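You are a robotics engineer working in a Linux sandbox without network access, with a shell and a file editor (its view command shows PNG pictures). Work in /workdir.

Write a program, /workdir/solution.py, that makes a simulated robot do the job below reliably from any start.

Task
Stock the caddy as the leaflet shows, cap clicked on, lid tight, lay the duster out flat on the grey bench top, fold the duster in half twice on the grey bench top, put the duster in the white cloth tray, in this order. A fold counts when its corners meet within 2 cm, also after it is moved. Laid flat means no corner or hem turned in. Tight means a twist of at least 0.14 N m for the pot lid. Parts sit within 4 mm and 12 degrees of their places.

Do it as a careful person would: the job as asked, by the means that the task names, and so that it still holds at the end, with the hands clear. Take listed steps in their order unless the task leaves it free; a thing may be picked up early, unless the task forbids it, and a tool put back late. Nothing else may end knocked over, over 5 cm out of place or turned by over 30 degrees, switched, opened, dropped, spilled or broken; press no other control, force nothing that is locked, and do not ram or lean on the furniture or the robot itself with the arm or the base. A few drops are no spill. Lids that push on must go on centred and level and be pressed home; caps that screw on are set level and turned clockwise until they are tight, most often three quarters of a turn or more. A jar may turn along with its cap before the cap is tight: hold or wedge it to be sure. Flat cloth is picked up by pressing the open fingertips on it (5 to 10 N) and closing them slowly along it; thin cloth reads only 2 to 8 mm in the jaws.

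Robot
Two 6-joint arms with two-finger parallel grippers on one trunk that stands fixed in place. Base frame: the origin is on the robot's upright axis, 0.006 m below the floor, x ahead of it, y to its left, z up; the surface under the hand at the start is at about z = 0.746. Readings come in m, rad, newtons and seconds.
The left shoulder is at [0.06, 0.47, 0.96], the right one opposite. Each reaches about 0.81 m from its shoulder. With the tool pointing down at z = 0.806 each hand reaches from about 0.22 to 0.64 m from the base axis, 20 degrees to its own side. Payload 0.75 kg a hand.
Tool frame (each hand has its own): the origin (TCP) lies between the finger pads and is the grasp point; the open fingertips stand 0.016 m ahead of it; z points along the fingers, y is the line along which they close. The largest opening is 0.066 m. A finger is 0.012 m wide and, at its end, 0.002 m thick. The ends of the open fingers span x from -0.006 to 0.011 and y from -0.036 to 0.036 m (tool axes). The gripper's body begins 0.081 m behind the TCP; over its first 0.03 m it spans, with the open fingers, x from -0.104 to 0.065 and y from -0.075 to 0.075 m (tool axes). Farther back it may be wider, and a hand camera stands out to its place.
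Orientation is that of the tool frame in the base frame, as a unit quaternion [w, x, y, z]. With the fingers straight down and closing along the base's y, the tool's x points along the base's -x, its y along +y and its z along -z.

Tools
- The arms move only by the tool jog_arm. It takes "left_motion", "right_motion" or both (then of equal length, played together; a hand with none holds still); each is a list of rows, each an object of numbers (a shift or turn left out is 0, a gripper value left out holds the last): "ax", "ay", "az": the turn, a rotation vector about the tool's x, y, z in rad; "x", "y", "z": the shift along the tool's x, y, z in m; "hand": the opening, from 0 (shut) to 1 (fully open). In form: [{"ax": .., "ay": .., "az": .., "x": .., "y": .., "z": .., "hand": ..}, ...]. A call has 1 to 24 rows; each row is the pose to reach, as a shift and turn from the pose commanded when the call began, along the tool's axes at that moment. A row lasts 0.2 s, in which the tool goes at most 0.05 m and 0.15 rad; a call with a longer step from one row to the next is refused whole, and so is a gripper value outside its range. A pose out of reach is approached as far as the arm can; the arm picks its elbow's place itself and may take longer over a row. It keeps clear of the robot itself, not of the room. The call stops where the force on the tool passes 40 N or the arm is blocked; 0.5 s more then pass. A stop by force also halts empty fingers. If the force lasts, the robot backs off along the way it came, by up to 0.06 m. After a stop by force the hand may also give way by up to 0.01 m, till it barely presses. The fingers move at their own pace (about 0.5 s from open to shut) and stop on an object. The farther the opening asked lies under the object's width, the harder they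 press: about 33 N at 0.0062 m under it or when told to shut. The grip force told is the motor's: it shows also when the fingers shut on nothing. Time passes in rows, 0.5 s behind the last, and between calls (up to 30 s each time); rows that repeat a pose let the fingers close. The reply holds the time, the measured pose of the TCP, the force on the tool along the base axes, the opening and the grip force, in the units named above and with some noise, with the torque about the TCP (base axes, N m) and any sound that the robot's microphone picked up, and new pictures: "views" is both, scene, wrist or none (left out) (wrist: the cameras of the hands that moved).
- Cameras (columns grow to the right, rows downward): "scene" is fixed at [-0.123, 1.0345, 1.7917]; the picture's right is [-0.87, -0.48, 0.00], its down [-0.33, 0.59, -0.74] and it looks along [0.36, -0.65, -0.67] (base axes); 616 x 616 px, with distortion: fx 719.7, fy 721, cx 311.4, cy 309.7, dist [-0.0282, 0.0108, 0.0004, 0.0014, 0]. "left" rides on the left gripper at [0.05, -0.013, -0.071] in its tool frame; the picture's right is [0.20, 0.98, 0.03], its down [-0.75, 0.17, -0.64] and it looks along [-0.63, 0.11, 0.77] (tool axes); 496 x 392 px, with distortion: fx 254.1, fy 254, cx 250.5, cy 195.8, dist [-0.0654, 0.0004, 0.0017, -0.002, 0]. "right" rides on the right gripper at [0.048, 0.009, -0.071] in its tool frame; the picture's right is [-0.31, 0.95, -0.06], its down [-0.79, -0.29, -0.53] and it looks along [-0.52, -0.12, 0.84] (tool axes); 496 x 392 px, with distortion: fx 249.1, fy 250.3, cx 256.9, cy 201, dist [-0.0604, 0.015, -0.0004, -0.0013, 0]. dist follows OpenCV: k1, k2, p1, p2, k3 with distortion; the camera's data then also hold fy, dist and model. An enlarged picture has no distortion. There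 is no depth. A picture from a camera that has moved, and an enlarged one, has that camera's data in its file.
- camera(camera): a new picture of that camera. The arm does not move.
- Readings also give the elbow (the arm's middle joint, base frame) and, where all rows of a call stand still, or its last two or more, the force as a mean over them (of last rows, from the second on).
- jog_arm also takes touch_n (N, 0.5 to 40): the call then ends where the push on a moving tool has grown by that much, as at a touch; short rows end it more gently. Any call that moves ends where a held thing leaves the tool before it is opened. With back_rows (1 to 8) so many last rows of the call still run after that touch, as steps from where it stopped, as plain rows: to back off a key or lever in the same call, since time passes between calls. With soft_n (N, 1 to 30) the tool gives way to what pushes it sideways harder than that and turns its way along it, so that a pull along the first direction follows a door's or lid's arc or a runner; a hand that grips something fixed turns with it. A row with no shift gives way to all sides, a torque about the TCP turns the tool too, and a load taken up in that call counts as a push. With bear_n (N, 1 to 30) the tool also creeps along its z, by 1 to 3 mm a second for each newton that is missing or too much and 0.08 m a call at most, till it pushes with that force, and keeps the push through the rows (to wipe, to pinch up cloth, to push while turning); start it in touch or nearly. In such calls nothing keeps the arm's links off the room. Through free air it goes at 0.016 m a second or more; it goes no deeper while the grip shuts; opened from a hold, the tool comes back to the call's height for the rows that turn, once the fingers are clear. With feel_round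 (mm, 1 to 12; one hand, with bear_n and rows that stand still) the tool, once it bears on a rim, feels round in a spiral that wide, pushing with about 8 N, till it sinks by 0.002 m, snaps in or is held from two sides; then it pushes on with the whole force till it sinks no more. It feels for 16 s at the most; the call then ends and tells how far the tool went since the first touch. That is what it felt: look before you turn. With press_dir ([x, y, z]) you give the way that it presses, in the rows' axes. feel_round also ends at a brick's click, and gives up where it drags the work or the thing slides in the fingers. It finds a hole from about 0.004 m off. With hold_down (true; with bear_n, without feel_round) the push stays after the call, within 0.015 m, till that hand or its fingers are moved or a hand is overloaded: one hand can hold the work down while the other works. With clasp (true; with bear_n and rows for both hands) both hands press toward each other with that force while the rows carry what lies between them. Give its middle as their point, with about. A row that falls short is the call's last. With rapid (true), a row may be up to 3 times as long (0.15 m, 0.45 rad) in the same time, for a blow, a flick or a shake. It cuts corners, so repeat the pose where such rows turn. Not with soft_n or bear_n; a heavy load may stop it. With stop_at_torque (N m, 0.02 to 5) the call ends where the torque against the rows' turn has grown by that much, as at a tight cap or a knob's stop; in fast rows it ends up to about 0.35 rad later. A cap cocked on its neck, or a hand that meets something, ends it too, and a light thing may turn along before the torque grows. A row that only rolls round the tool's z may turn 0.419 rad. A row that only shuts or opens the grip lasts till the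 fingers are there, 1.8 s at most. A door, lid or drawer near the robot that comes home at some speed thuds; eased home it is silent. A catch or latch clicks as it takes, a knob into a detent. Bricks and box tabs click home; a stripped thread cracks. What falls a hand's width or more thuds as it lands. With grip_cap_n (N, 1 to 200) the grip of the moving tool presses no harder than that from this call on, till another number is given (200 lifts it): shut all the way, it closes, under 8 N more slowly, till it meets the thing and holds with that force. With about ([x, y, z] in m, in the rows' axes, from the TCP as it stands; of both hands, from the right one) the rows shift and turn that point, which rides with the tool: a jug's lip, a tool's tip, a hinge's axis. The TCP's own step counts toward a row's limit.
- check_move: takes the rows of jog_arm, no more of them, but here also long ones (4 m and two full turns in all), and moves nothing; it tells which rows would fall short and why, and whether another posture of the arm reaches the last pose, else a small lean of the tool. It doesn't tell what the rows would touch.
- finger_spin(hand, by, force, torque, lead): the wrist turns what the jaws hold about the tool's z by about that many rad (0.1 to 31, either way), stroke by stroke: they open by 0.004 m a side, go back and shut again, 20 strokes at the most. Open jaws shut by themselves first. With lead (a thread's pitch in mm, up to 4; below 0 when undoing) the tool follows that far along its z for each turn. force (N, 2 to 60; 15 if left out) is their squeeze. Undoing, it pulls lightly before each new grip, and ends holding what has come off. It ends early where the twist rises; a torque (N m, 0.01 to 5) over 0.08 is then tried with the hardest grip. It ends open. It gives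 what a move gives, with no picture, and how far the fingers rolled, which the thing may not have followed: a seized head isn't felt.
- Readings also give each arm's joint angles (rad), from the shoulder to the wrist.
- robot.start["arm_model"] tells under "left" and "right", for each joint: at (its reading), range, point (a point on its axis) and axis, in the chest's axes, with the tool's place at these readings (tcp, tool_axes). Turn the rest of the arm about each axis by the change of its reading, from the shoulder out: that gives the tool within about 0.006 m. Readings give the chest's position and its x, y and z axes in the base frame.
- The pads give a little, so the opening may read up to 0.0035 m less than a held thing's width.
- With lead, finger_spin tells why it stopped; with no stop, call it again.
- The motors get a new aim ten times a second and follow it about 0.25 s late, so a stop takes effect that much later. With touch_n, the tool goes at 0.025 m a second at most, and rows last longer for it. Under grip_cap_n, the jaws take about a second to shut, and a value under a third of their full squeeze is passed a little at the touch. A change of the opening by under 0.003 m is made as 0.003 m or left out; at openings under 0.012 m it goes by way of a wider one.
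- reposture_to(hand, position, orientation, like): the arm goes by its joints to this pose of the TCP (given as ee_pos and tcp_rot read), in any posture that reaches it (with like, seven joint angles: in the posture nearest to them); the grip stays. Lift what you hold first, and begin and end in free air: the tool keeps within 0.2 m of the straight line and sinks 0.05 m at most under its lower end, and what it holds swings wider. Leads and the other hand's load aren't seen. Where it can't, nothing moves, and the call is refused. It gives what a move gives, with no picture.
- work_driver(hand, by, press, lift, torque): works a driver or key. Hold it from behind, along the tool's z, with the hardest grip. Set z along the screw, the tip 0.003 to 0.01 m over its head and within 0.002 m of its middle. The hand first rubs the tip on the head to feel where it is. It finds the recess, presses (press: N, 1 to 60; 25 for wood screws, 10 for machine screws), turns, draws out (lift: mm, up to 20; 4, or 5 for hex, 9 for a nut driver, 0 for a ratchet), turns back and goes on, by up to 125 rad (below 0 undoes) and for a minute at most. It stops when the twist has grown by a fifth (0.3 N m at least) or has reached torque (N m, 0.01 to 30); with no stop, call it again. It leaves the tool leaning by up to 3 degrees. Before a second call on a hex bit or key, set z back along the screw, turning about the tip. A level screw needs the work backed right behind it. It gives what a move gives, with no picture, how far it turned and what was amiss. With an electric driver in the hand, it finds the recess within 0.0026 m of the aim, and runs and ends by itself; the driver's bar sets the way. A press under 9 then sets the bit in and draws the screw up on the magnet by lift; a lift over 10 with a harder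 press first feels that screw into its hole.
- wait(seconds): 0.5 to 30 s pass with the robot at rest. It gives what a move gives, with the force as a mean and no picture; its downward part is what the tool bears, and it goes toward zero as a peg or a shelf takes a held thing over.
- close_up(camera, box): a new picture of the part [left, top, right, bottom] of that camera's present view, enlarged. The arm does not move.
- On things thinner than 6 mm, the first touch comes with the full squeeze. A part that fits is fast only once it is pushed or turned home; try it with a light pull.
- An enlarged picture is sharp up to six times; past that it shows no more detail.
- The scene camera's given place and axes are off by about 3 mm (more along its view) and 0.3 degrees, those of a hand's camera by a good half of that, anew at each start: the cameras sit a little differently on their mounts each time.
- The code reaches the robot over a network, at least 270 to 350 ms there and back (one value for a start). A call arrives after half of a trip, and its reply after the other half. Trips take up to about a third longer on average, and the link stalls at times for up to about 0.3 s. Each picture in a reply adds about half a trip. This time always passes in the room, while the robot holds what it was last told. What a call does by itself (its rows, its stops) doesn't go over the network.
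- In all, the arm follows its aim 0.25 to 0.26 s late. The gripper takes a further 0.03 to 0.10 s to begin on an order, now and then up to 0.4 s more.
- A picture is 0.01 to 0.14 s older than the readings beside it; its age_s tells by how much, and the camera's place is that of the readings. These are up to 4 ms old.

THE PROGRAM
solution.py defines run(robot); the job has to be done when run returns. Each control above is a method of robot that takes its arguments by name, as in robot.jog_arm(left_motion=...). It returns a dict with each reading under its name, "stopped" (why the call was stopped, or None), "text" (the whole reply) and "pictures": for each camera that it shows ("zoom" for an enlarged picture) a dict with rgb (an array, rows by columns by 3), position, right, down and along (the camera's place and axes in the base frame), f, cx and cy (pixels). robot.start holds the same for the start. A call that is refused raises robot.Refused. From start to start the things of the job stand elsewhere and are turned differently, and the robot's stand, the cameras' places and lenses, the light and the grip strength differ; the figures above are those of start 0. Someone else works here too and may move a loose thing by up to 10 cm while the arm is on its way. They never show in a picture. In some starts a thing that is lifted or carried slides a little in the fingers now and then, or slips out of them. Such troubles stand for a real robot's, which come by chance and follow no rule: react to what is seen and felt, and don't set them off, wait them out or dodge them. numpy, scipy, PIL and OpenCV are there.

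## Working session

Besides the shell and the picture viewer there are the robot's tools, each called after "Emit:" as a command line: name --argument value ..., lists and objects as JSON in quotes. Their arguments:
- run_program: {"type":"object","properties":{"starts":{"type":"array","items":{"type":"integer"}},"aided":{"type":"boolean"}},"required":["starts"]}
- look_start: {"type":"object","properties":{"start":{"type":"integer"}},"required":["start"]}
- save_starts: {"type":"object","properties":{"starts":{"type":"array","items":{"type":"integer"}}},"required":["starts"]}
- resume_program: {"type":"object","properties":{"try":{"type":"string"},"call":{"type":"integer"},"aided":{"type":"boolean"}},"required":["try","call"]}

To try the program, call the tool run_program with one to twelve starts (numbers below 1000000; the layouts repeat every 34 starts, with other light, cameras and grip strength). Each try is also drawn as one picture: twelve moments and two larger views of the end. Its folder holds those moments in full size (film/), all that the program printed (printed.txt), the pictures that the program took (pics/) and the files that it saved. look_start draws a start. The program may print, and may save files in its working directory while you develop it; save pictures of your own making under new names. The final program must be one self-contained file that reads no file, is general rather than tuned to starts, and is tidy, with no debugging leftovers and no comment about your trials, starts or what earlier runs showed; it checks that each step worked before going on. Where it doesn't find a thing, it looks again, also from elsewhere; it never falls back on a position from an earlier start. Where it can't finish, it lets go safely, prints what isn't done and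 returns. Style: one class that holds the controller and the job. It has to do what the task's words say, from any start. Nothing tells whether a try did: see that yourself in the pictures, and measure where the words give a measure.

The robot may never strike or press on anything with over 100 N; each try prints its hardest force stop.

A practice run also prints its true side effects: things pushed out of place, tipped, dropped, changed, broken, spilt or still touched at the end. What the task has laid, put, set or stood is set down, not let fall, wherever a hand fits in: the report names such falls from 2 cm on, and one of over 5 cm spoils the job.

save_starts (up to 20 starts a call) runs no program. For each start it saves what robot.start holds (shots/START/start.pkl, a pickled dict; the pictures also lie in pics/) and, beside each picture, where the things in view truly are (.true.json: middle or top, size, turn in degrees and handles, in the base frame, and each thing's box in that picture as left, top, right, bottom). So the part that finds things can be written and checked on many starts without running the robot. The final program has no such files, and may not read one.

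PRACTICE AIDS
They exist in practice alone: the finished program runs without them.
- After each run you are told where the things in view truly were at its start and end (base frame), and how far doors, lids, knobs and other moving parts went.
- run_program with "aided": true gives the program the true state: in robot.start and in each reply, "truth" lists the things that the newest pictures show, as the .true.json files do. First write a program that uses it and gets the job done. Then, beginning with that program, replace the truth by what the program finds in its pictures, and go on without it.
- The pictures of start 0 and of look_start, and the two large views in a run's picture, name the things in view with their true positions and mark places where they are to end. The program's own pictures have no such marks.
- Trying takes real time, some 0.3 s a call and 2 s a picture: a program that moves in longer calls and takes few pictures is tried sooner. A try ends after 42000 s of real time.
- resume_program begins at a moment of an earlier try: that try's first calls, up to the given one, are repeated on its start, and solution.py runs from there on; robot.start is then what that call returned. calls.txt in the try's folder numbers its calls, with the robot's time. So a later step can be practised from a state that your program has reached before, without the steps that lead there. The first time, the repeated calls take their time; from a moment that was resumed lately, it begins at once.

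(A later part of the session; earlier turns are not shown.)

```bash
cd /workdir && export PYTHONPATH=$PYTHONPATH:. && cat > tmp/tilt.py <<'E'
from dev.util import *
out=[]
for d in sorted(sum((glob.glob(f'runs/{g}') for g in sys.argv[1:]),[])):
    try: L=pickle.load(open(d+'/log.pkl','rb'));T=open(d+'/notes.txt').read().split('\n')
    except: continue
    tows=[(int(l[1:l.index(' ')]),l.split('towed')[1][:26]) for l in T if '] towed' in l];ev=[]
    for k in BARS:
        n0=[int(l[1:l.index(' ')]) for l in T if '] seat '+k in l]
        if not n0: continue
        last,seen=0,n0[-1]
        for e in L:
            for t in e['reply'].get('truth',[]):
                if t['name']==TRUE[k] and e['n']>=n0[-1]:
                    a=min(t['tilt'],180-t['tilt'])
                    if abs(a-last)>2: ev.append((seen,e['n'],k,a));last=a
                    seen=e['n']
    if ev: print(d[5:],tows,sorted(ev))
    out.append((len(tows),bool(ev)))
print(len(out),np.sum(out,0))
E
python tmp/tilt.py '12[5-9]_*' '13*' '14*'; python dev/show.py caddy_views track_caddy refind_caddy polish see_through close_on set_jaws let_go seat straight_path eased
```

```text
128_start115 [] [(391, 391, 'stone', 67)]
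128_start117 [(421, ' can [ 0.01  0.1  -0.  ] ['), (656, ' lid [-0.04 -0.09  0.  ] [')] [(420, 421, 'brush', 3), (424, 425, 'brush', 0), (655, 656, 'stone', 19)]
128_start118 [(476, ' can [ 0.05  0.12 -0.  ] ['), (781, ' lid [-0.03 -0.13  0.  ] [')] [(780, 781, 'stone', 4), (782, 783, 'stone', 1)]
129_start135 [(415, ' can [ 0.16  0.11 -0.  ] ['), (431, ' can [ 0.04  0.01 -0.  ] [')] [(414, 415, 'brush', 3), (414, 415, 'rod', 6), (414, 415, 'stone', 19), (429, 430, 'brush', 0), (430, 431, 'rod', 0)]
133_start138 [(460, ' lid [0.07 0.18 0.  ] [  3'), (476, ' lid [0.01 0.04 0.  ] [ 1.')] [(417, 417, 'rod', 90)]
133_start140 [(360, ' can [ 0.04  0.09 -0.  ] ['), (647, ' lid [-0.03 -0.09  0.  ] [')] [(646, 647, 'rod', 11), (646, 647, 'stone', 19)]
133_start142 [(440, ' lid [ 0.04 -0.02  0.  ] ['), (456, ' can [-0.09  0.03 -0.  ] ['), (472, ' can [-0.1 -0.  -0. ] [-17'), (683, ' lid [ 0.12 -0.11  0.  ] ['), (699, ' can [-0.01  0.04 -0.  ] ['), (715, ' lid [ 0.01 -0.04  0.  ] [')] [(714, 715, 'stone', 6)]
140_start151 [(461, ' can [ 0.02  0.07 -0.  ] ['), (719, ' lid [-0.03 -0.06  0.  ] [')] [(717, 718, 'stone', 19)]
140_start180 [(358, ' can [ 0.02  0.1  -0.  ] ['), (586, ' lid [-0.01 -0.07  0.  ] [')] [(585, 586, 'stone', 3), (587, 588, 'stone', 0)]
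147_start139 [(414, ' can [ 0.03  0.13 -0.  ] [')] [(413, 414, 'rod', 7), (413, 414, 'stone', 19)]
147_start154 [(436, ' can [-0.01  0.13 -0.  ] ['), (719, ' lid [-0.03 -0.09  0.  ] [')] [(435, 436, 'brush', 3), (439, 440, 'brush', 0)]
147_start203 [(512, ' lid [ 0.02 -0.31  0.  ] [')] [(375, 376, 'rod', 11), (941, 942, 'brush', 4), (942, 943, 'brush', 0), (955, 956, 'stone', 19), (1064, 1065, 'brush', 5), (1066, 1067, 'brush', 11)]
147_start211 [(404, ' can [ 0.09  0.17 -0.  ] ['), (887, ' lid [-0.11 -0.15  0.  ] [')] [(886, 887, 'rod', 6), (886, 887, 'stone', 4), (888, 889, 'stone', 1)]
91 [113  13]
    def caddy_views(self):
        """Ever new views of the caddy and what stands in it."""
        points = np.vstack([self.caddy_corners(margin=0.01), self.caddy_corners() + 0.09 * UP])
        self.park(points)
        yield self.look("scene", points)
        for yaw in (-0.5, 0.5):
            if self.hover(self.stocker, points.mean(0), 0.3, yaw):
                yield self.look(self.stocker, points)
    def track_caddy(self, view):
        """Correct the caddy's place by a hand's close view, or failing that by the scene camera."""
        for view in itertools.chain([view], map(self.look, ["scene"], [self.caddy_corners(margin=0.04)])):
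            for reach, angle in [(0.005, 0.0), (0.014, 0.0), (0.014, -0.15), (0.014, -0.3)]:
                guess = hinge(about_z(angle), self.seat("pot")[:3, 3]) @ self.place["caddy"]
                frame, shares, _ = fit_pose([view], caddy_outline, guess, np.array([0, 0, 5, 1, 1, 0]) * reach,
                                            np.geomspace(reach, 0.001, 6))
                self.note('track', shares, self.caddy_fits(view, frame, shares[0], 8 * reach), (frame - self.place["caddy"])[:3, 3] * 1000, self.miss("caddy", frame))  #D
                if self.caddy_fits(view, frame, shares[0], 8 * reach):
                    return self.move_caddy(frame)
            self.draw(view, caddy_outline, frame, 'track')  #D
        self.lost["caddy"] = self.place["caddy"][:3, 3]
        raise RuntimeError("the caddy is not where it was")
    def refind_caddy(self):
        """Look for the caddy again; gives how far it has moved."""
        before = self.caddy_corners()
        for margin in (0.08, 0.02, 0.16):
            self.park(np.vstack([before, self.caddy_corners(margin=margin)]))
            found = self.search_caddy() or self.spot_caddy()
            if found:
                self.move_caddy(found[0])
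                view = self.look("scene", self.caddy_corners(margin=0.015))
                self.move_caddy(fit_pose([view], caddy_outline, self.place["caddy"], [0, 0, 0.05, 0.01, 0.01, 0],
                                         (0.008, 0.004, 0.002, 0.001))[0])
                return length(self.caddy_corners() - before).max()
        raise RuntimeError("the caddy was not found")
def polish(views, outline, start, spread, pivot):
    """Search at random round a pose for the one that agrees best with some views: (score, pose)."""
    random, to_pivot = np.random.default_rng(0), pose(np.eye(3), pivot)
    middle, shape = np.zeros(6), np.eye(6)
    for gap in (0.003, 0.0025, 0.002, 0.0015, 0.0012, 0.001, 0.0008, 0.0007, 0.0007):
        draws = middle + np.vstack([np.zeros(6), random.normal(size=(200, 6)) @ np.linalg.cholesky(shape).T])
        frames = start @ to_pivot @ np.array([nudge(draw * spread) for draw in draws]) @ inverse(to_pivot)
        scores = np.mean([agreement(view, outline, frames, gap) for view in views], 0)
        order = np.argsort(0.002 * (draws ** 2).sum(1) - scores)
        best = draws[order[:20]]
        middle, shape = best.mean(0), 0.15 * shape + 0.85 * np.cov(best.T)
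    return scores[order[0]], frames[order[0]]
    def see_through(self, view, frames):
        """How much is to be doubted that a bar has some poses, for the caddy would show through it."""
        axis = frames[..., None, :3, 3] + np.arange(0.002, 0.072, 0.003)[:, None] * frames[..., None, :3, 2]
        blue = 1 - sample(tint(view, "not blue"), project(view, axis))
        return 0.7 * (blue * in_picture(view, project(view, axis)) * (axis[..., 2] > self.level + CADDY_SIZE[2] + 0.003)).mean(-1)
    def close_on(self, hand, name, frame):
        """Shut the jaws on a thing that has this pose, which they centre between them."""
        self.play({hand: [self.aim[hand]] * 3}, {hand: np.array([2 * RADIUS[name] + 0.002, 2 * RADIUS[name] - 0.003, 0.0])})
        self.note('closed', hand, name, self.width(hand))  #D
        if not self.holds(hand, name):
            raise RuntimeError(f"the jaws missed the {name}")
        grip = inverse(self.tool(hand)) @ frame
        pinched = carry(grip, carry(inverse(grip), PADS) * UP)
        self.held[hand] = (name, shifted(hinge(swing(grip[:3, 2], grip[:3, 2] * [1, 0, 1]), pinched) @ grip,
                                         -pinched * EY))
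    def set_jaws(self, hand, width):
        return self.play({hand: [self.aim[hand]]}, {hand: width})
    def let_go(self, hand):
        name = self.held[hand][0]
        rise = self.extent(name, self.load_pose(hand))[:, 2].max() - carry(self.tool(hand), TIPS)[2] + 0.035
        self.set_jaws(hand, 2 * RADIUS[name] + 0.009)
        self.held[hand] = None
        self.slide(hand, shifted(self.tool(hand), rise * UP))
    def seat(self, name, height=None):
        """A part's pose in the caddy, or at another height over it."""
        hole, home = SEATS[name][:2]
        return self.place["caddy"] @ pose(np.eye(3), [*HOLES[hole][:2], home if height is None else height])
    def straight_path(self, hand, start, end, step=0.02):
        move = six_of(inverse(start) @ end)
        rows = max(length(move[:3]) / 0.12, length(move[3:]) / step)
        return [self.posture(hand, between(start, end, part)) for part in self.eased(rows)]
    def eased(rows):
        """The parts of a way that its rows reach, with a soft start and end."""
        steps = np.r_[0.5, np.ones(max(0, int(np.ceil(rows - 1.25)))), 0.55, 0.2]
        return np.cumsum(steps) / steps.sum()
```

```bash
cd /workdir && export PYTHONPATH=$PYTHONPATH:. && python dev/show.py agreement outline_of bar_outline best_placing upright hover outlook park look pick fetch; cat dev/util.py
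```

```text
def agreement(view, outline, frames, gap):
    """For each of some like poses, how well an outline lies on edges with its colours inside."""
    eye, scores = carry(inverse(frames[0]), view["eye"]), [np.zeros((len(frames), 1))]
    shown = [np.ones((len(frames), 1))]
    gap = max(gap, 1.2 * length(eye) / view["lens"][0, 0])
    for points, directions, colour in outline(eye):
        across = gap * unit(np.cross(eye - points, directions))
        inner, outer = (project(view, side @ frames[:, :3, :3].transpose(0, 2, 1) + frames[:, None, :3, 3])
                        for side in (points + across, points - across))
        score = contrast(sample(view["image"], inner), sample(view["image"], outer))
        if colour != "any":
            score *= sample(tint(view, colour), inner)
        if colour in HUES:
            score *= 1 - 0.7 * sample(tint(view, colour), outer)
        shown.append(in_picture(view, inner) & in_picture(view, outer))
        scores.append(score * shown[-1])
    return np.hstack(scores).mean(1) / max(np.hstack(shown)[0].mean(), 0.7)
def outline_of(name, close=False):
    """The function that gives a thing's edges for a place of the eye."""
    if close and name in BARS:
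        return lambda eye: [(points, directions, {"brass": "not blue", "red": "maroon"}.get(colour, colour))
                            for points, directions, colour in bar_outline(name, eye)]
    if close and name in BANDS:
        return lambda eye: close_outline(name, eye)
    if name in BANDS:
        return lambda eye: band_outline(BANDS[name], eye)
    if name in BARS:
        return lambda eye: bar_outline(name, eye)
    if name == "caddy":
        return caddy_outline
    if name == "leaflet":
        board = np.array([EX, unit(LEAFLET_RISE), 0 * UP])
        edges = (frame_outline((box_corners((0.138, 0.069, 0)) + [0.13, 0.0655, 0]) @ board, "blue") * 2
                 + frame_outline(box_corners((LEAFLET_WIDTH, length(LEAFLET_RISE), 0)) @ board
                                 + LEAFLET_RISE / 2, "any"))
    elif name == "tray":
        edges = frame_outline(box_corners(TRAY_SIZE), "light")
    else:
        edges = frame_outline(box_corners(REST_PLATE), "wood") + [
            edge for side in (-1, 1) for edge in frame_outline(box_corners(REST_RAIL) + side * RAIL_AT * EX, "any")[1::2]]
    return lambda eye: edges
def bar_outline(name, eye):
    """The edges of a bar that are seen from the eye; two of its sides face along y."""
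    sides, high, colour = BARS[name]
    angles = np.pi / 2 + np.arange(sides) * 2 * np.pi / sides
    seen = heading(angles) @ eye > RADIUS[name] + 0.02 * length(eye)
    low = RADIUS[name] / np.cos(np.pi / sides) * heading(angles - np.pi / sides)
    top, edges = low + high * UP, band_outline(BRISTLES, eye) if name == "brush" else []
    for i in range(sides):
        after = (i + 1) % sides
        if seen[i - 1] and not seen[i]:
            edges.append(line_outline(low[i], top[i], colour, 0.004))
        elif seen[i] and not seen[i - 1]:
            edges.append(line_outline(top[i], low[i], colour, 0.004))
        elif seen[i] and sides < 8:
            edges.append(line_outline(top[i], low[i], "any", 0.0015 * sides))
        if seen[i] != (eye[2] > high):
            edges.append(line_outline(*top[[after, i] if seen[i] else [i, after]], colour, 0.001))
        if seen[i] != (eye[2] < 0):
            edges.append(line_outline(*low[[i, after] if seen[i] else [after, i]], colour, 0.001))
    return edges
    def best_placing(self, hand, load, goal, skip=()):
        """The best tool pose that gives a held thing a pose, turned about the upright at will."""
        name, grip = load
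        options = []
        for yaw in np.arange(32) * np.pi / 16:
            tool = hinge(about_z(yaw), carry(goal, HEIGHT[name] / 2 * UP)) @ goal @ inverse(grip)
            ease = self.ease(hand, tool, 2 * RADIUS[name] + 0.008, skip, load)
            if ease is not None:
                options.append((ease + 0.2 * (name == "stone" and abs(np.sin(2 * yaw)) < 0.1), tool))
        return max(options, key=lambda option: option[0], default=None)
    def upright(self, hand, name):
        """The tool pose near the present one that has the load upright at its seat."""
        frame = self.load_pose(hand)
        return pose(swing(frame[:3, 2], UP) @ frame[:3, :3], self.seat(name)[:3, 3]) @ inverse(self.held[hand][1])
    def hover(self, hand, target, distance, yaw=0.0):
        q = self.outlook(hand, target, distance, yaw)
        if q is not None:
            self.travel(hand, q, OPENING)
        return q is not None
    def outlook(self, hand, target, distance, yaw=0.0):
        """A posture from which a hand's camera sees a place as nearly from above as the arm allows, or None."""
        way = bearing(target - SHOULDER[hand])
        for lean in np.arange(0, 1.3, 0.1):
            q = self.posture(hand, self.viewing_pose(hand, target, pointing_down(way + yaw, lean, way),
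                                                     distance * (1 + 0.4 * lean)))
            if joint_room(q) > 0.05 and self.clearance(hand, q) > 0.03:
                return q
        return None
    def park(self, points):
        """Take both arms out of the scene camera's way to some points."""
        goals = {hand: self.resting_posture(hand, points) for hand in HANDS}
        if any(np.abs(q - self.q[hand]).max() > 0.05 for hand, q in goals.items()):
            self.go(goals, {hand: OPENING for hand in HANDS if not self.held[hand]})
    def look(self, camera, points=None, margin=6):
        """A new view of a camera: all of it, or enlarged on some points."""
        if points is None:
            picture = self.call("camera", camera=camera)["pictures"][camera]
        else:
            size = np.array(self.wide[camera]["rgb"].shape[1::-1])
            pixels = np.clip(self.wide_pixels(camera, points), 0, size)
            half = np.clip(np.ptp(pixels, axis=0) / 2 + margin, size / 12, size / 2 - 1)
            middle = np.clip((pixels.min(0) + pixels.max(0)) / 2, half, size - 1 - half)
            box = [int(value) for value in np.r_[middle - half, middle + half]]
            picture = self.call("close_up", camera=camera, box=box)["pictures"]["zoom"]
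        grey = self.grey[camera, points is not None]
        if camera == "scene":
            return make_view(picture, self.scene_frame, grey)
        tool = camera_pose(picture) @ inverse(self.told_mount[camera])
        self.q[camera] = self.sharpen(camera, self.q[camera], tool)
        return make_view(picture, self.camera_frame(camera), grey)
    def pick(self, hand, name, grip):
        tool = self.best_hold(hand, (name, grip))[1]
        rise = self.extent(name)[:, 2].max() - carry(tool, TIPS)[2] + 0.025
        lookouts = [shifted(tool, (rise + more) * UP - back * flat(tool[:3, 2]))
                    for more in (0.01, 0.05, 0.1) for back in (0.0, 0.04, 0.08, 0.12, 0.18)]
        lookout = next((lookout for lookout in lookouts if self.sees(hand, lookout, name)
                        and self.clearance(hand, self.posture(hand, lookout), skip=("duster",)) > 0.003), None)
        if lookout is not None:
            self.travel(hand, self.posture(hand, lookout), OPENING)
        if lookout is not None or self.hover(hand, self.extent(name).mean(0), 0.22):
            self.sight(hand, name)
        for grip in [shifted(grip, back * UP) for back in (0.0, 0.001, 0.002)]:
            hold = self.best_hold(hand, (name, grip))
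            if hold:
                break
        else:
            raise RuntimeError(f"the {name} can't be taken this way")
        _, tool, width = hold
        if lookout is None or np.abs(self.posture(hand, tool) - self.q[hand]).max() > 0.8:
            self.travel(hand, self.posture(hand, shifted(tool, rise * UP)))
        self.slide(hand, shifted(tool, (rise - 0.012) * UP), width=width)
        if name not in BARS and self.sees(hand, self.tool(hand), name) and self.sight(hand, name) > 0.004:
            raise RuntimeError(f"the {name} has moved")
        self.approach(hand, tool, (0.007,))
        self.slide(hand, tool, touching=True)
        short = (tool - self.tool(hand))[:3, 3] @ flat(tool[:3, 2])
        if short > 0.001:
            self.slide(hand, shifted(tool, short * flat(tool[:3, 2])), touching=True)
        self.note('pick', name, (self.tool(hand) - tool)[:3, 3] * 1000, 'lean', np.arccos(-tool[2, 2]), 'play', width - 2 * RADIUS[name], 'room', joint_room(self.q[hand]))  #D
        self.lost[name] = self.extent(name).mean(0)
        del self.place[name]
        if self.tool(hand)[2, 3] > tool[2, 3] + 0.005:
            raise RuntimeError(f"the fingers don't get round the {name}")
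        self.close_on(hand, name, tool @ grip)
        self.slide(hand, shifted(tool, 0.045 * UP), 0.012)
    def fetch(self, name):
        """Take a round part into the stocking hand, or else so that it can be put within its reach."""
        grips = [(0.12 * rank, grip_of(GRIP_AT[name], lean)) for rank, lean in enumerate(LEANS)]
        option = self.best_carry(self.stocker, name, self.seat(name), ("caddy", SEATS[name][0]), grips[:-1])
        if option:
            return self.pick(self.stocker, name, option[1])
        grips += [(1.2 + 100 * ahead, grip_of(min(GRIP_AT[name] + 0.007, HEIGHT[name] - 0.5 * ahead), lean, ahead))
                  for ahead in (0.003, 0.006, 0.008, 0.01, 0.012) for lean in (0.85, 0.92, 0.98, 1.01)]
        for hand in (self.stocker, OTHER[self.stocker]):
            possible = [entry for entry in grips if self.best_hold(hand, (name, entry[1]))]
            for goal in self.waysides(name, self.place[name][:3, 3], hand):
                option = self.best_carry(hand, name, goal, (), possible)
                if option:
                    self.note('far grip', name, carry(inverse(option[1]), TIPS) * 1000)  #D
                    self.pick(hand, name, option[1])
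                    return self.put_aside(hand)
        spot = self.place[name][:3, 3]
        hand = self.nearer_hand(spot)
        if self.hover(hand, spot, 0.25):
            self.sight(hand, name)
        self.drag(name, 0.05 * unit(flat(SHOULDER[hand] - spot)))
import sys,glob,json,pickle;sys.path[:0]=['/workdir/dev','/workdir/tmp']
from lib import *
from mont import mont
def views(run):
    """call number -> (view loader, log entry)"""
    run=sorted(glob.glob(f'/workdir/runs/{run}*'),key=len)[0];log=pickle.load(open(run+'/log.pkl','rb'))
    fs=sorted(glob.glob(run+'/pics/*.png'),key=lambda f:int(f.split('/')[-1].split('_')[0]));ls=[l for l in log if l['control'] in('camera','close_up')]
    fs=fs[len(fs)-len(ls):]
    return {l['n']:(f,l) for f,l in zip(fs,ls)}
def load(e):
    f,l=e;p=json.load(open(f[:-3]+'json'));p['rgb']=cv2.imread(f)[...,::-1];return make_view(p,l['frame'],l['grey'])
def state(run,name=''):
    run=sorted(glob.glob(f'/workdir/runs/{run}*'),key=len)[0];f=sorted(glob.glob(f'{run}/state_*{name}.pkl'),key=lambda f:int(f.split('state_')[1].split('_')[0]))[-1]
    j=Dev.__new__(Dev);j.__dict__.update(pickle.load(open(f,'rb')));j.note=print;return j
def bgr(im): return (im*150).clip(0,255).astype(np.uint8)[...,::-1].copy()
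def topdown(v,c,half=.25,cell=.001): return bgr(sample(v['image'],project(v,level_grid(np.array(c),half,cell)[::-1,::-1].transpose(1,0,2))))
```

```bash
cd /workdir && export PYTHONPATH=$PYTHONPATH:. && cat > tmp/l1.py <<'E'
from dev.util import *
D=[]
tilted=['128_start117','129_start135','133_start140','133_start142','140_start151','147_start139','147_start203','147_start211']
for d in tilted+[r[5:] for r in sorted(glob.glob('runs/140_*')+glob.glob('runs/147_*')+glob.glob('runs/133_*')+glob.glob('runs/129_*')) if r[5:] not in tilted]:
    try: j=state(d,'stocked');VV=views(d)
    except Exception: continue
    k=0
    for n,(f,l) in sorted(VV.items(),reverse=True):
        if n<j.n-3 or l['args']['camera']!='scene' or l['control']!='close_up': continue
        T={t['name']:t for t in l['reply'].get('truth',[])}
        if not all(TRUE[b] in T for b in ('caddy',*BARS)): continue
        c=T['care caddy'];C=inverse(j.to_true())@pose(about_z(np.radians(c['yaw'])),np.array(c['centre'])-[0,0,.015]);j.move_caddy(C)
        v=load((f,l));pts=np.array([j.seat(b)[:3,3]+.115*UP for b in BARS])
        if not in_picture(v,project(v,pts)).all() or v['lens'][0,0]<1800 or v['lens'][0,0]>3800: continue
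        fr,sh,_=fit_pose([v],caddy_outline,j.place['caddy'],np.array([0,0,5,1,1,0])*.005,np.geomspace(.005,.001,6))
        if sh[0]<.4: continue
        j.move_caddy(fr)
        D.append((d,n,j.place['caddy'].copy(),j.level,{b:min(T[TRUE[b]]['tilt'],180-T[TRUE[b]]['tilt']) for b in BARS},(f,l)));k+=1
        if k>=(3 if d in tilted else 1): break
pickle.dump(D,open('tmp/lean.pkl','wb'));print(len(D))
ims=[]
for d,n,C,lv,t,e in D[:18]:
    v=load(e);p=project(v,carry(C,[0,0,.055]));s=v['lens'][0,0]/length(v['eye']-C[:3,3])*.125
    im=cv2.resize(cv2.getRectSubPix(bgr(v['image']),(int(2*s),int(2*s)),tuple(map(float,p))),(300,300));cv2.putText(im,f'{d} {n} {list(t.values())}',(2,12),0,.45,(0,0,255));ims.append(im)
cv2.imwrite('tmp/o.png',np.vstack([np.hstack(ims[i:i+6]) for i in range(0,18,6)]))
E
python tmp/l1.py
```

```text
51
```

View /workdir/tmp/o.png

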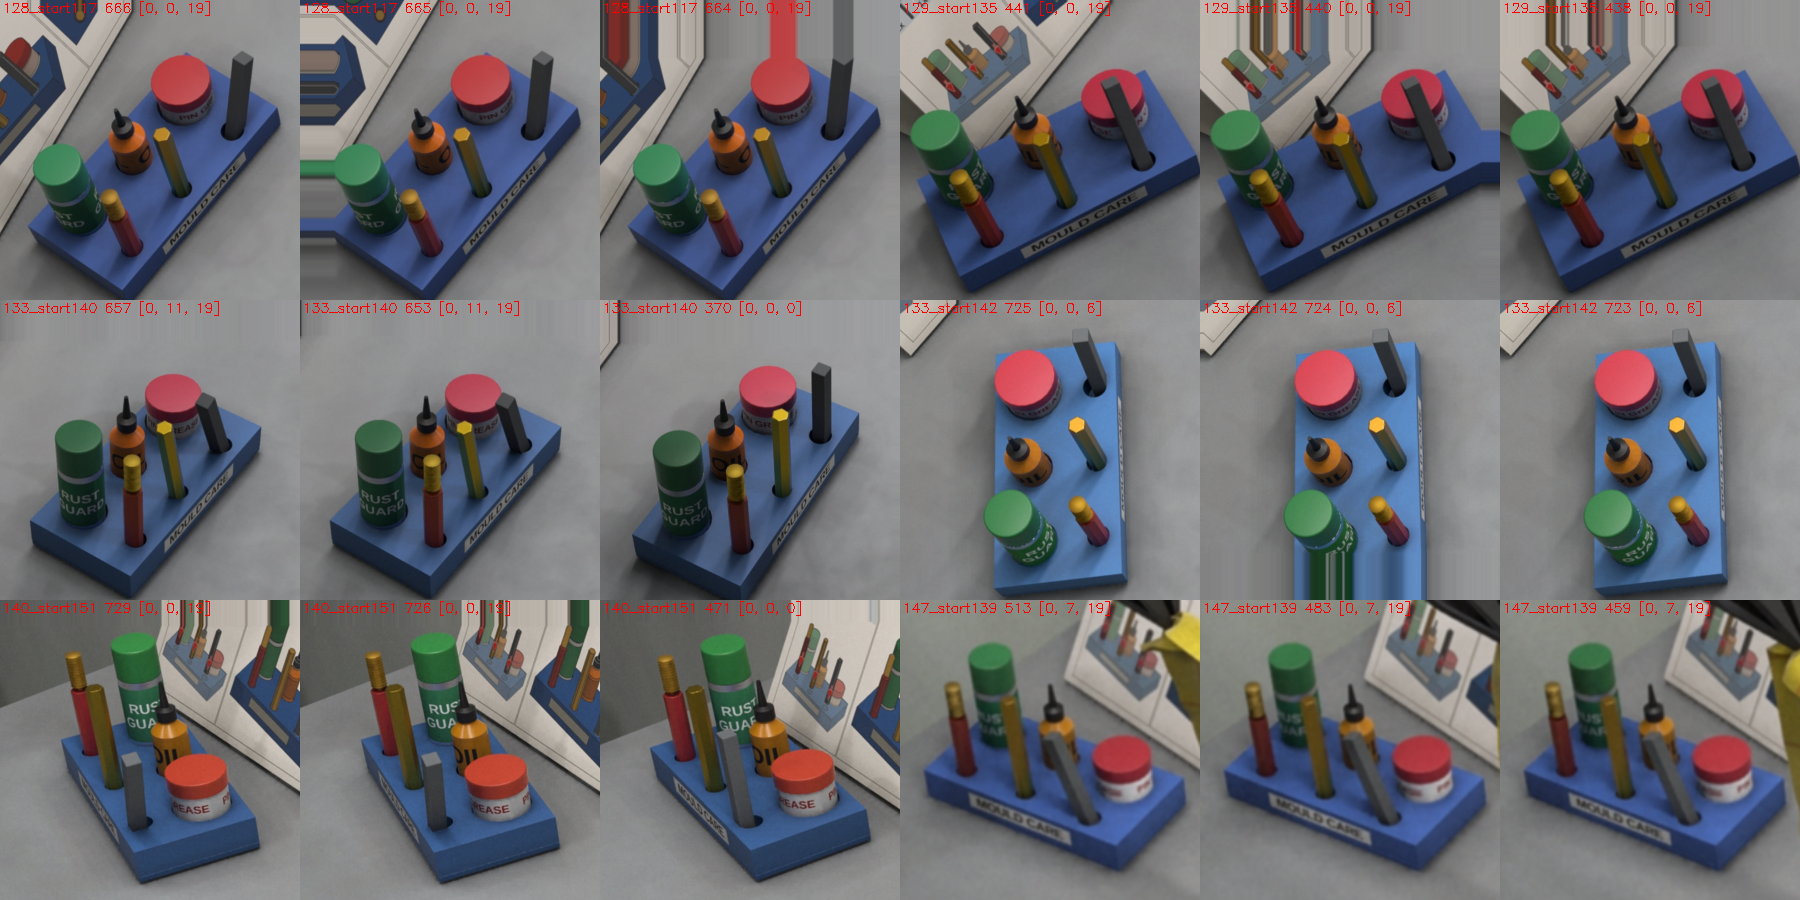

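```bash
cd /workdir && export PYTHONPATH=$PYTHONPATH:. && python - <<'E'
from dev.ed import *
F='60_stock.py'
sub(F,'''    def check_seat(self, name):
        """Look whether a part that the hand has let go of sits in its place."""
        def outline(eye):
            return [(points[shown], directions[shown], colour) for points, directions, colour in outline_of(name, True)(eye)
                    for shown in [points[:, 2] > CADDY_SIZE[2] + 0.002 - SEATS[name][1]] if shown.any()]

        for view''','''    @staticmethod
    def seated_outline(name):
        """The function that gives the edges of a part that stand out of the caddy."""
        return lambda eye: [(points[shown], directions[shown], colour) for points, directions, colour in outline_of(name, True)(eye)
                            for shown in [points[:, 2] > CADDY_SIZE[2] + 0.002 - SEATS[name][1]] if shown.any()]

    def bar_in_hole(self, name, view):
        """The pose of a bar that may lean in its hole."""
        outline, pivot = self.seated_outline(name), 0.012 * UP
        guesses = np.array([self.seat(name) @ hinge(turn(tilt * heading(way)) @ about_z(way), pivot)
                            for tilt in (0.1, 0.19, 0.33)[:2 + (name == "stone")] for way in np.arange(0, 2 * np.pi, 0.035 / tilt)])
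        scores = np.array([agreement(view, outline, guess[None], 0.003)[0] for guess in guesses])
        fits = [polish([view], outline, guess, [0.02, 0.02, 0.4, 0.001, 0.001, 0.001], pivot)
                for guess in (self.seat(name), *guesses[np.argsort(-scores)[:2]])]
        self.note('bar in hole', name, [(round(s - self.see_through(view, f), 2), round(np.degrees(np.arccos(f[2, 2])))) for s, f in fits])  #D
        return max(fits, key=lambda fit: fit[0] - self.see_through(view, fit[1]) - 0.2 * np.arccos(fit[1][2, 2]))[1]

    def check_seat(self, name):
        """Look whether a part that the hand has let go of sits in its place."""
        outline = self.seated_outline(name)
        for view''')
E
python build.py -; cat > tmp/l2.py <<'E'
from dev.util import *
import time
t0=time.time()
for d,n,C,lv,t,e in pickle.load(open('tmp/lean.pkl','rb')):
    j=Dev.__new__(Dev);j.place={'caddy':C};j.level=lv;N=[];j.note=lambda *a:N.append(' '.join(f'{s:.2f}/{x}' for s,x in a[2]));v=load(e)
    r=[round(np.degrees(np.arccos(j.bar_in_hole(b,v)[2,2]))) for b in BARS]
    print(d,n,list(t.values()),r,'  <<<<' if max(abs(a-b) for a,b in zip(r,t.values()))>3 else '',' | '.join(N))
print(time.time()-t0)
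E
python tmp/l2.py
```

```text
UNKNOWN in_tool
unused: {'bar_in_hole', 'work'} set()
128_start117 666 [0, 0, 19] [0, 1, 18]  0.69/0 0.66/10 0.64/10 | 0.70/1 0.61/4 0.66/5 | 0.09/3 0.56/18 0.63/18
128_start117 665 [0, 0, 19] [0, 0, 18]  0.70/0 0.66/11 0.65/10 | 0.70/0 0.61/4 0.58/4 | 0.12/3 0.56/17 0.63/18
128_start117 664 [0, 0, 19] [0, 0, 12]   <<<< 0.69/0 0.66/11 0.65/11 | 0.70/0 0.58/6 0.65/5 | 0.11/2 0.52/12 0.48/10
129_start135 441 [0, 0, 19] [2, 1, 11]   <<<< 0.70/2 0.70/9 0.70/10 | 0.67/1 0.60/8 0.57/5 | 0.58/3 0.71/11 0.69/18
129_start135 440 [0, 0, 19] [1, 1, 12]   <<<< 0.71/1 0.69/9 0.70/10 | 0.68/1 0.61/7 0.58/6 | 0.57/2 0.70/12 0.69/19
129_start135 438 [0, 0, 19] [1, 1, 11]   <<<< 0.70/1 0.70/10 0.70/9 | 0.66/1 0.61/8 0.58/6 | 0.55/3 0.68/11 0.68/19
133_start140 657 [0, 11, 19] [1, 11, 19]  0.75/1 0.71/6 0.71/9 | 0.47/2 0.83/11 0.83/11 | 0.13/2 0.52/19 0.53/19
133_start140 653 [0, 11, 19] [1, 11, 18]  0.75/1 0.70/7 0.73/10 | 0.48/2 0.83/11 0.83/11 | 0.15/3 0.53/18 0.51/18
133_start140 370 [0, 0, 0] [2, 0, 1]  0.72/2 0.72/7 0.74/10 | 0.85/0 0.79/4 0.78/6 | 0.67/1 0.53/8 0.54/9
133_start142 725 [0, 0, 6] [2, 0, 3]  0.72/2 0.71/11 0.71/11 | 0.60/0 0.44/8 0.47/9 | 0.57/3 0.55/3 0.56/4
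133_start142 724 [0, 0, 6] [1, 1, 4]  0.73/1 0.72/11 0.72/11 | 0.67/1 0.48/8 0.46/8 | 0.56/3 0.63/4 0.64/4
133_start142 723 [0, 0, 6] [2, 1, 4]  0.72/2 0.72/11 0.72/11 | 0.68/1 0.45/7 0.48/8 | 0.57/3 0.56/3 0.58/4
140_start151 729 [0, 0, 19] [0, 0, 19]  0.57/0 0.54/8 0.59/6 | 0.78/0 0.74/4 0.69/10 | 0.29/3 0.59/19 0.60/19
140_start151 726 [0, 0, 19] [0, 0, 20]  0.61/0 0.54/7 0.62/6 | 0.78/0 0.76/3 0.69/10 | 0.30/3 0.56/19 0.61/20
140_start151 471 [0, 0, 0] [1, 0, 0]  0.73/1 0.70/4 0.72/10 | 0.79/0 0.79/3 0.71/9 | 0.74/0 0.57/9 0.50/19
147_start139 513 [0, 7, 19] [5, 1, 19]   <<<< 0.77/1 0.79/5 0.80/10 | 0.74/1 0.75/9 0.75/6 | 0.17/2 0.64/19 0.57/12
147_start139 483 [0, 7, 19] [6, 1, 18]   <<<< 0.76/2 0.80/6 0.80/6 | 0.74/1 0.75/9 0.76/6 | 0.18/1 0.65/18 0.59/12
147_start139 459 [0, 7, 19] [6, 1, 19]   <<<< 0.76/1 0.80/6 0.79/10 | 0.74/1 0.75/10 0.76/6 | 0.15/1 0.65/19 0.56/12
147_start203 522 [0, 12, 0] [1, 12, 0]  0.73/1 0.69/7 0.69/7 | 0.37/1 0.78/12 0.78/12 | 0.60/0 0.50/6 0.55/6
147_start203 521 [0, 12, 0] [1, 12, 0]  0.72/1 0.68/7 0.69/7 | 0.40/2 0.78/12 0.78/12 | 0.58/0 0.49/6 0.54/6
147_start203 520 [0, 12, 0] [1, 12, 1]  0.71/1 0.67/7 0.69/7 | 0.41/1 0.78/12 0.78/12 | 0.58/1 0.51/6 0.54/6
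147_start211 897 [0, 6, 0] [1, 6, 1]  0.68/1 0.62/10 0.61/10 | 0.59/4 0.76/6 0.76/6 | 0.73/1 0.74/9 0.74/9
147_start211 896 [0, 6, 0] [1, 6, 1]  0.67/1 0.62/11 0.59/10 | 0.60/4 0.76/6 0.76/6 | 0.73/1 0.75/9 0.66/9
147_start211 895 [0, 6, 0] [1, 6, 1]  0.68/1 0.62/10 0.60/10 | 0.58/4 0.75/6 0.75/6 | 0.72/1 0.74/9 0.67/9
129_start129 701 [0, 0, 0] [1, 0, 0]  0.69/1 0.68/7 0.68/6 | 0.81/0 0.78/6 0.78/6 | 0.63/0 0.52/11 0.61/4
129_start130 661 [0, 0, 0] [1, 0, 1]  0.72/1 0.71/7 0.72/10 | 0.84/0 0.79/6 0.78/6 | 0.46/1 0.48/8 0.46/8
129_start131 400 [0, 0, 0] [6, 1, 1]   <<<< 0.68/1 0.70/6 0.69/6 | 0.82/1 0.79/7 0.79/7 | 0.65/1 0.47/5 0.41/7
129_start132 687 [0, 0, 0] [1, 0, 3]  0.75/1 0.72/4 0.69/5 | 0.85/0 0.85/4 0.77/9 | 0.54/3 0.35/10 0.54/7
129_start134 844 [0, 0, 0] [1, 1, 3]  0.71/1 0.67/9 0.68/9 | 0.79/1 0.74/7 0.67/7 | 0.46/1 0.62/3 0.54/10
129_start137 394 [0, 0, 0] [1, 1, 1]  0.70/1 0.68/10 0.67/10 | 0.66/1 0.54/6 0.61/10 | 0.65/1 0.64/9 0.64/10
129_start155 411 [0, 0, 0] [1, 0, 1]  0.71/1 0.65/6 0.66/7 | 0.82/0 0.78/7 0.76/6 | 0.62/1 0.54/6 0.64/5
133_start136 643 [0, 0, 0] [1, 7, 2]   <<<< 0.71/1 0.71/10 0.68/9 | 0.75/1 0.74/5 0.79/7 | 0.79/2 0.67/8 0.71/9
133_start138 486 [0, 90, 0] [1, 0, 1]   <<<< 0.59/1 0.49/11 0.47/9 | 0.32/0 0.26/7 0.27/12 | 0.70/1 0.46/19 0.61/9
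133_start139 657 [0, 0, 0] [1, 1, 2]  0.77/1 0.78/6 0.78/6 | 0.82/1 0.81/3 0.81/3 | 0.67/2 0.69/9 0.68/7
133_start141 442 [0, 0, 0] [2, 0, 6]   <<<< 0.67/2 0.69/10 0.68/10 | 0.85/0 0.80/7 0.79/6 | 0.45/1 0.50/7 0.51/6
133_start143 404 [0, 0, 0] [2, 1, 0]  0.67/2 0.64/10 0.65/10 | 0.70/1 0.69/10 0.67/6 | 0.64/0 0.62/7 0.59/9
133_start167 449 [0, 0, 0] [2, 0, 1]  0.67/2 0.64/10 0.65/10 | 0.75/0 0.71/7 0.68/6 | 0.66/1 0.44/10 0.47/9
140_start148 684 [0, 0, 0] [2, 0, 1]  0.54/2 0.51/7 0.53/7 | 0.74/0 0.72/7 0.72/7 | 0.74/1 0.73/8 0.74/9
140_start149 649 [0, 0, 0] [1, 1, 1]  0.71/1 0.72/7 0.73/6 | 0.80/1 0.77/6 0.74/9 | 0.65/1 0.65/7 0.67/10
140_start150 1370 [0, 0, 0] [2, 1, 1]  0.69/2 0.68/5 0.70/5 | 0.77/1 0.66/7 0.73/6 | 0.62/1 0.55/8 0.62/2
140_start152 789 [0, 0, 0] [1, 0, 6]   <<<< 0.71/1 0.68/10 0.70/10 | 0.87/0 0.81/6 0.81/6 | 0.47/1 0.46/6 0.50/6
140_start153 367 [0, 0, 0] [2, 0, 1]  0.71/2 0.72/6 0.72/6 | 0.81/0 0.76/6 0.76/6 | 0.61/1 0.58/7 0.59/8
140_start156 692 [0, 0, 0] [0, 1, 0]  0.77/0 0.77/5 0.77/5 | 0.82/1 0.79/6 0.82/3 | 0.61/0 0.57/10 0.49/11
140_start157 386 [0, 0, 0] [1, 2, 8]   <<<< 0.71/1 0.70/10 0.70/10 | 0.80/2 0.73/6 0.74/11 | 0.64/1 0.66/9 0.67/8
140_start180 596 [0, 0, 0] [1, 0, 1]  0.67/1 0.66/11 0.66/10 | 0.75/0 0.71/6 0.68/12 | 0.67/1 0.65/8 0.64/8
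147_start137 409 [0, 0, 0] [2, 1, 2]  0.70/2 0.68/10 0.66/11 | 0.66/1 0.59/12 0.78/1 | 0.71/2 0.68/10 0.68/10
147_start138 778 [0, 0, 0] [2, 0, 1]  0.66/2 0.65/10 0.64/10 | 0.78/0 0.72/6 0.73/6 | 0.65/1 0.65/7 0.54/8
147_start150 754 [0, 0, 0] [2, 1, 2]  0.69/2 0.70/7 0.70/7 | 0.75/1 0.61/6 0.63/5 | 0.60/2 0.43/10 0.53/11
147_start167 856 [0, 0, 0] [1, 1, 1]  0.73/1 0.71/10 0.70/8 | 0.81/1 0.79/7 0.79/7 | 0.67/1 0.65/7 0.61/9
147_start205 700 [0, 0, 0] [3, 0, 1]  0.70/3 0.71/11 0.68/10 | 0.84/0 0.77/6 0.79/7 | 0.61/1 0.53/8 0.45/8
147_start209 696 [0, 0, 0] [2, 1, 9]   <<<< 0.70/2 0.70/10 0.70/10 | 0.85/1 0.80/7 0.79/7 | 0.54/2 0.59/9 0.59/9
38.14102101325989
```

```bash
cd /workdir && export PYTHONPATH=$PYTHONPATH:. && python dev/show.py make_view project && python - <<'E'
from dev.util import *
for d,n in (('128_start117',656),('133_start140',647),('133_start142',715),('140_start151',719),('147_start211',887),('147_start139',414),('129_start135',415),('128_start118',781),('140_start180',586)):
    j=state(d,'stocked');L={e['n']:e for e in pickle.load(open(f'runs/{d}/log.pkl','rb'))};h=j.stocker
    for k in range(n-3,n+2):
        e=L[k];T={t['name']:t for t in e['reply'].get('truth',[])};c=T.get('care caddy')
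        if not c: continue
        j.move_caddy(inverse(j.to_true())@pose(about_z(np.radians(c['yaw'])),np.array(c['centre'])-[0,0,.015]))
        w=e['reply'][h+'_grip_width'];P=carry(e['tool'][h],hand_points(round(w,3)))
        print(d,k,len(e['args'].get(h+'_motion',[])),w,np.array(c['centre'])*1e3,c['yaw'],c['tilt'],e['reply'][h+'_wrist_force'],{b:(round(distance_to(b,j.place[b],P).min()*1e3),T.get(TRUE[b],{}).get('tilt')) for b in BARS},round(np.arccos(-e['tool'][h][2,2]),2))
    print()
E
```

```text
def make_view(picture, frame, grey):
    """A picture freed of distortion and scaled so that the bench is about (1, 1, 1)."""
    lens = np.array([[picture["f"], 0, picture["cx"]],
                     [0, picture.get("fy", picture["f"]), picture["cy"]], [0, 0, 1]])
    image = np.ascontiguousarray(picture["rgb"])
    if "dist" in picture:
        image = cv2.undistort(image, lens, np.array(picture["dist"], float))
    image = cv2.GaussianBlur((image / grey).astype(np.float32), (0, 0), 0.8)
    return {"frame": frame, "eye": frame[:3, 3], "lens": lens, "image": image,
            "hsv": cv2.cvtColor(image, cv2.COLOR_RGB2HSV), "size": np.array(image.shape[1::-1])}
def project(view, points):
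    seen = (np.asarray(points) - view["eye"]) @ view["frame"][:3, :3] @ view["lens"].T
    return seen[..., :2] / np.maximum(seen[..., 2:], 1e-6)
128_start117 653 8 0.063 [659. 338. 756.] -94.0 0 [2.5, -0.4, 1.7] {'brush': (61, 0), 'rod': (12, 0), 'stone': (14, 180)} 0.5
128_start117 654 3 0.063 [659. 338. 756.] -94.0 0 [1.7, -0.8, 1.9] {'brush': (56, 0), 'rod': (12, 0), 'stone': (13, 180)} 0.5
128_start117 655 3 0.0458 [659. 338. 756.] -94.0 0 [0.5, -0.1, 5.9] {'brush': (56, 0), 'rod': (18, 0), 'stone': (5, 180)} 0.5
128_start117 656 15 0.0458 [642. 254. 756.] -105.0 0 [-7.4, 10.7, 2.9] {'brush': (70, 0), 'rod': (26, 0), 'stone': (-5, 161)} 0.51
128_start117 657 3 0.0458 [642. 254. 756.] -105.0 0 [1.8, -0.9, -0.1] {'brush': (70, 0), 'rod': (26, 0), 'stone': (-5, 161)} 0.51

133_start140 644 9 0.0627 [462. 441. 750.] -100.0 0 [0.8, -0.5, 1.8] {'brush': (85, 0), 'rod': (53, 0), 'stone': (25, 0)} 0.2
133_start140 645 3 0.0627 [462. 441. 750.] -100.0 0 [1.9, -0.1, 1.8] {'brush': (81, 0), 'rod': (44, 0), 'stone': (24, 0)} 0.2
133_start140 646 3 0.0452 [462. 441. 750.] -100.0 0 [0.6, -0.1, 2.9] {'brush': (81, 0), 'rod': (44, 0), 'stone': (22, 0)} 0.2
133_start140 647 15 0.0452 [436. 341. 750.] -107.0 0 [-4.1, 9.7, 1.7] {'brush': (85, 0), 'rod': (44, 11), 'stone': (28, 19)} 0.21
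133_start140 648 3 0.0452 [436. 341. 750.] -107.0 0 [-2.3, 2.2, 1.2] {'brush': (84, 0), 'rod': (44, 11), 'stone': (27, 19)} 0.21

133_start142 712 8 0.0626 [525. 337. 750.] -39.0 0 [0.7, -0.8, 2.1] {'brush': (63, 0), 'rod': (14, 180), 'stone': (13, 180)} 0.35
133_start142 713 3 0.0626 [525. 337. 750.] -39.0 0 [1.2, -0.3, 2.3] {'brush': (55, 0), 'rod': (12, 180), 'stone': (13, 180)} 0.34
133_start142 714 3 0.0461 [525. 337. 750.] -39.0 0 [2.0, -0.9, 6.4] {'brush': (53, 0), 'rod': (19, 180), 'stone': (6, 180)} 0.35
133_start142 715 9 0.0461 [542. 299. 750.] -52.0 0 [-12.6, 8.1, 1.1] {'brush': (64, 0), 'rod': (24, 180), 'stone': (-6, 174)} 0.36
133_start142 716 3 0.0461 [542. 299. 750.] -52.0 0 [1.1, -0.4, 0.8] {'brush': (64, 0), 'rod': (24, 180), 'stone': (-6, 174)} 0.36

140_start151 716 9 0.063 [667. 321. 753.] -98.0 0 [-0.4, 0.0, 1.7] {'brush': (65, 0), 'rod': (12, 0), 'stone': (12, 180)} 0.65
140_start151 717 3 0.063 [667. 321. 753.] -98.0 0 [-6.5, 2.5, 2.0] {'brush': (63, 0), 'rod': (14, 0), 'stone': (10, 180)} 0.65
140_start151 718 3 0.046 [667. 321. 753.] -98.0 0 [-3.4, 2.3, -0.3] {'brush': (62, 0), 'rod': (22, 0), 'stone': (2, 161)} 0.65
140_start151 719 12 0.046 [650. 269. 753.] -105.0 0 [-5.7, 9.5, 4.2] {'brush': (77, 0), 'rod': (27, 0), 'stone': (-6, 161)} 0.66
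140_start151 720 3 0.046 [650. 269. 753.] -105.0 0 [-6.0, 4.1, 1.9] {'brush': (77, 0), 'rod': (27, 0), 'stone': (-6, 161)} 0.66

147_start211 884 9 0.0656 [626. 292. 747.] -118.0 0 [1.4, -0.3, 1.6] {'brush': (58, 0), 'rod': (8, 180), 'stone': (19, 180)} 0.5
147_start211 885 3 0.0656 [626. 292. 747.] -118.0 0 [1.1, -0.3, 0.9] {'brush': (53, 0), 'rod': (8, 180), 'stone': (16, 180)} 0.5
147_start211 886 3 0.0462 [626. 292. 747.] -118.0 0 [-2.2, 1.0, 4.0] {'brush': (52, 0), 'rod': (13, 180), 'stone': (9, 180)} 0.5
147_start211 887 24 0.0462 [526. 135. 747.] -131.0 0 [-0.8, 9.2, 1.9] {'brush': (66, 0), 'rod': (26, 174), 'stone': (-5, 176)} 0.5
147_start211 888 3 0.0462 [526. 135. 747.] -131.0 0 [-2.1, 2.4, 0.7] {'brush': (66, 0), 'rod': (26, 174), 'stone': (-4, 176)} 0.5

147_start139 411 8 0.0509 [561. 246. 757.] -86.0 0 [1.2, -0.2, 0.7] {'brush': (9, 0), 'rod': (37, 180), 'stone': (74, 0)} 0.0
147_start139 412 3 0.0509 [561. 246. 757.] -86.0 0 [1.6, -0.7, 1.0] {'brush': (8, 0), 'rod': (27, 180), 'stone': (69, 0)} 0.0
147_start139 413 3 0.0335 [561. 246. 757.] -86.0 0 [-0.5, -0.5, 2.7] {'brush': (7, 0), 'rod': (26, 180), 'stone': (69, 0)} 0.0
147_start139 414 18 0.0335 [597. 371. 757.] -84.0 0 [-4.4, -5.4, 2.0] {'brush': (12, 0), 'rod': (29, 173), 'stone': (75, 19)} 0.02
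147_start139 415 3 0.0335 [597. 371. 757.] -84.0 0 [-6.2, -0.1, 0.4] {'brush': (12, 0), 'rod': (29, 173), 'stone': (75, 19)} 0.02

129_start135 412 8 0.051 [452. 259. 759.] -103.0 0 [0.4, 0.5, 1.2] {'brush': (22, 0), 'rod': (8, 180), 'stone': (58, 180)} 0.2
129_start135 413 3 0.051 [452. 259. 759.] -103.0 0 [0.5, 0.1, 1.6] {'brush': (15, 0), 'rod': (7, 180), 'stone': (55, 180)} 0.2
129_start135 414 3 0.0336 [452. 259. 759.] -103.0 0 [-0.2, 0.0, 10.9] {'brush': (14, 0), 'rod': (15, 180), 'stone': (54, 180)} 0.2
129_start135 415 24 0.0336 [602. 368. 759.] -119.0 0 [-14.9, -2.8, 5.1] {'brush': (14, 3), 'rod': (25, 174), 'stone': (60, 161)} 0.2
129_start135 416 3 0.0336 [602. 368. 759.] -119.0 0 [0.7, 0.0, 10.5] {'brush': (13, 1), 'rod': (25, 174), 'stone': (60, 161)} 0.2

128_start118 778 8 0.0627 [660. 378. 751.] -87.0 0 [2.1, -0.5, 2.6] {'brush': (59, 0), 'rod': (11, 180), 'stone': (17, 0)} 0.5
128_start118 779 3 0.0627 [660. 378. 751.] -87.0 0 [1.9, 0.3, 1.5] {'brush': (54, 0), 'rod': (9, 180), 'stone': (17, 0)} 0.5
128_start118 780 3 0.0452 [660. 378. 751.] -87.0 0 [0.1, -0.6, 3.2] {'brush': (53, 0), 'rod': (15, 180), 'stone': (8, 0)} 0.5
128_start118 781 18 0.0452 [647. 260. 751.] -98.0 0 [-8.7, 10.6, 2.9] {'brush': (66, 0), 'rod': (25, 180), 'stone': (-4, 4)} 0.5
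128_start118 782 3 0.0452 [647. 260. 751.] -98.0 0 [6.6, -3.2, 6.7] {'brush': (65, 0), 'rod': (25, 180), 'stone': (-4, 4)} 0.5

140_start180 583 9 0.0632 [560. 339. 751.] -80.0 0 [-1.2, 0.2, 1.2] {'brush': (59, 0), 'rod': (13, 180), 'stone': (13, 180)} 0.2
140_start180 584 3 0.0632 [560. 339. 751.] -80.0 0 [-2.2, 0.4, 1.8] {'brush': (53, 0), 'rod': (12, 180), 'stone': (13, 180)} 0.2
140_start180 585 3 0.0456 [560. 339. 751.] -80.0 0 [-2.6, 1.1, 1.9] {'brush': (53, 0), 'rod': (20, 180), 'stone': (5, 180)} 0.2
140_start180 586 12 0.0456 [568. 269. 751.] -90.0 0 [-8.8, 8.8, 0.3] {'brush': (60, 0), 'rod': (24, 180), 'stone': (-3, 177)} 0.21
140_start180 587 3 0.0456 [568. 269. 751.] -90.0 0 [-7.6, 5.7, 0.2] {'brush': (60, 0), 'rod': (25, 180), 'stone': (-2, 177)} 0.21
```

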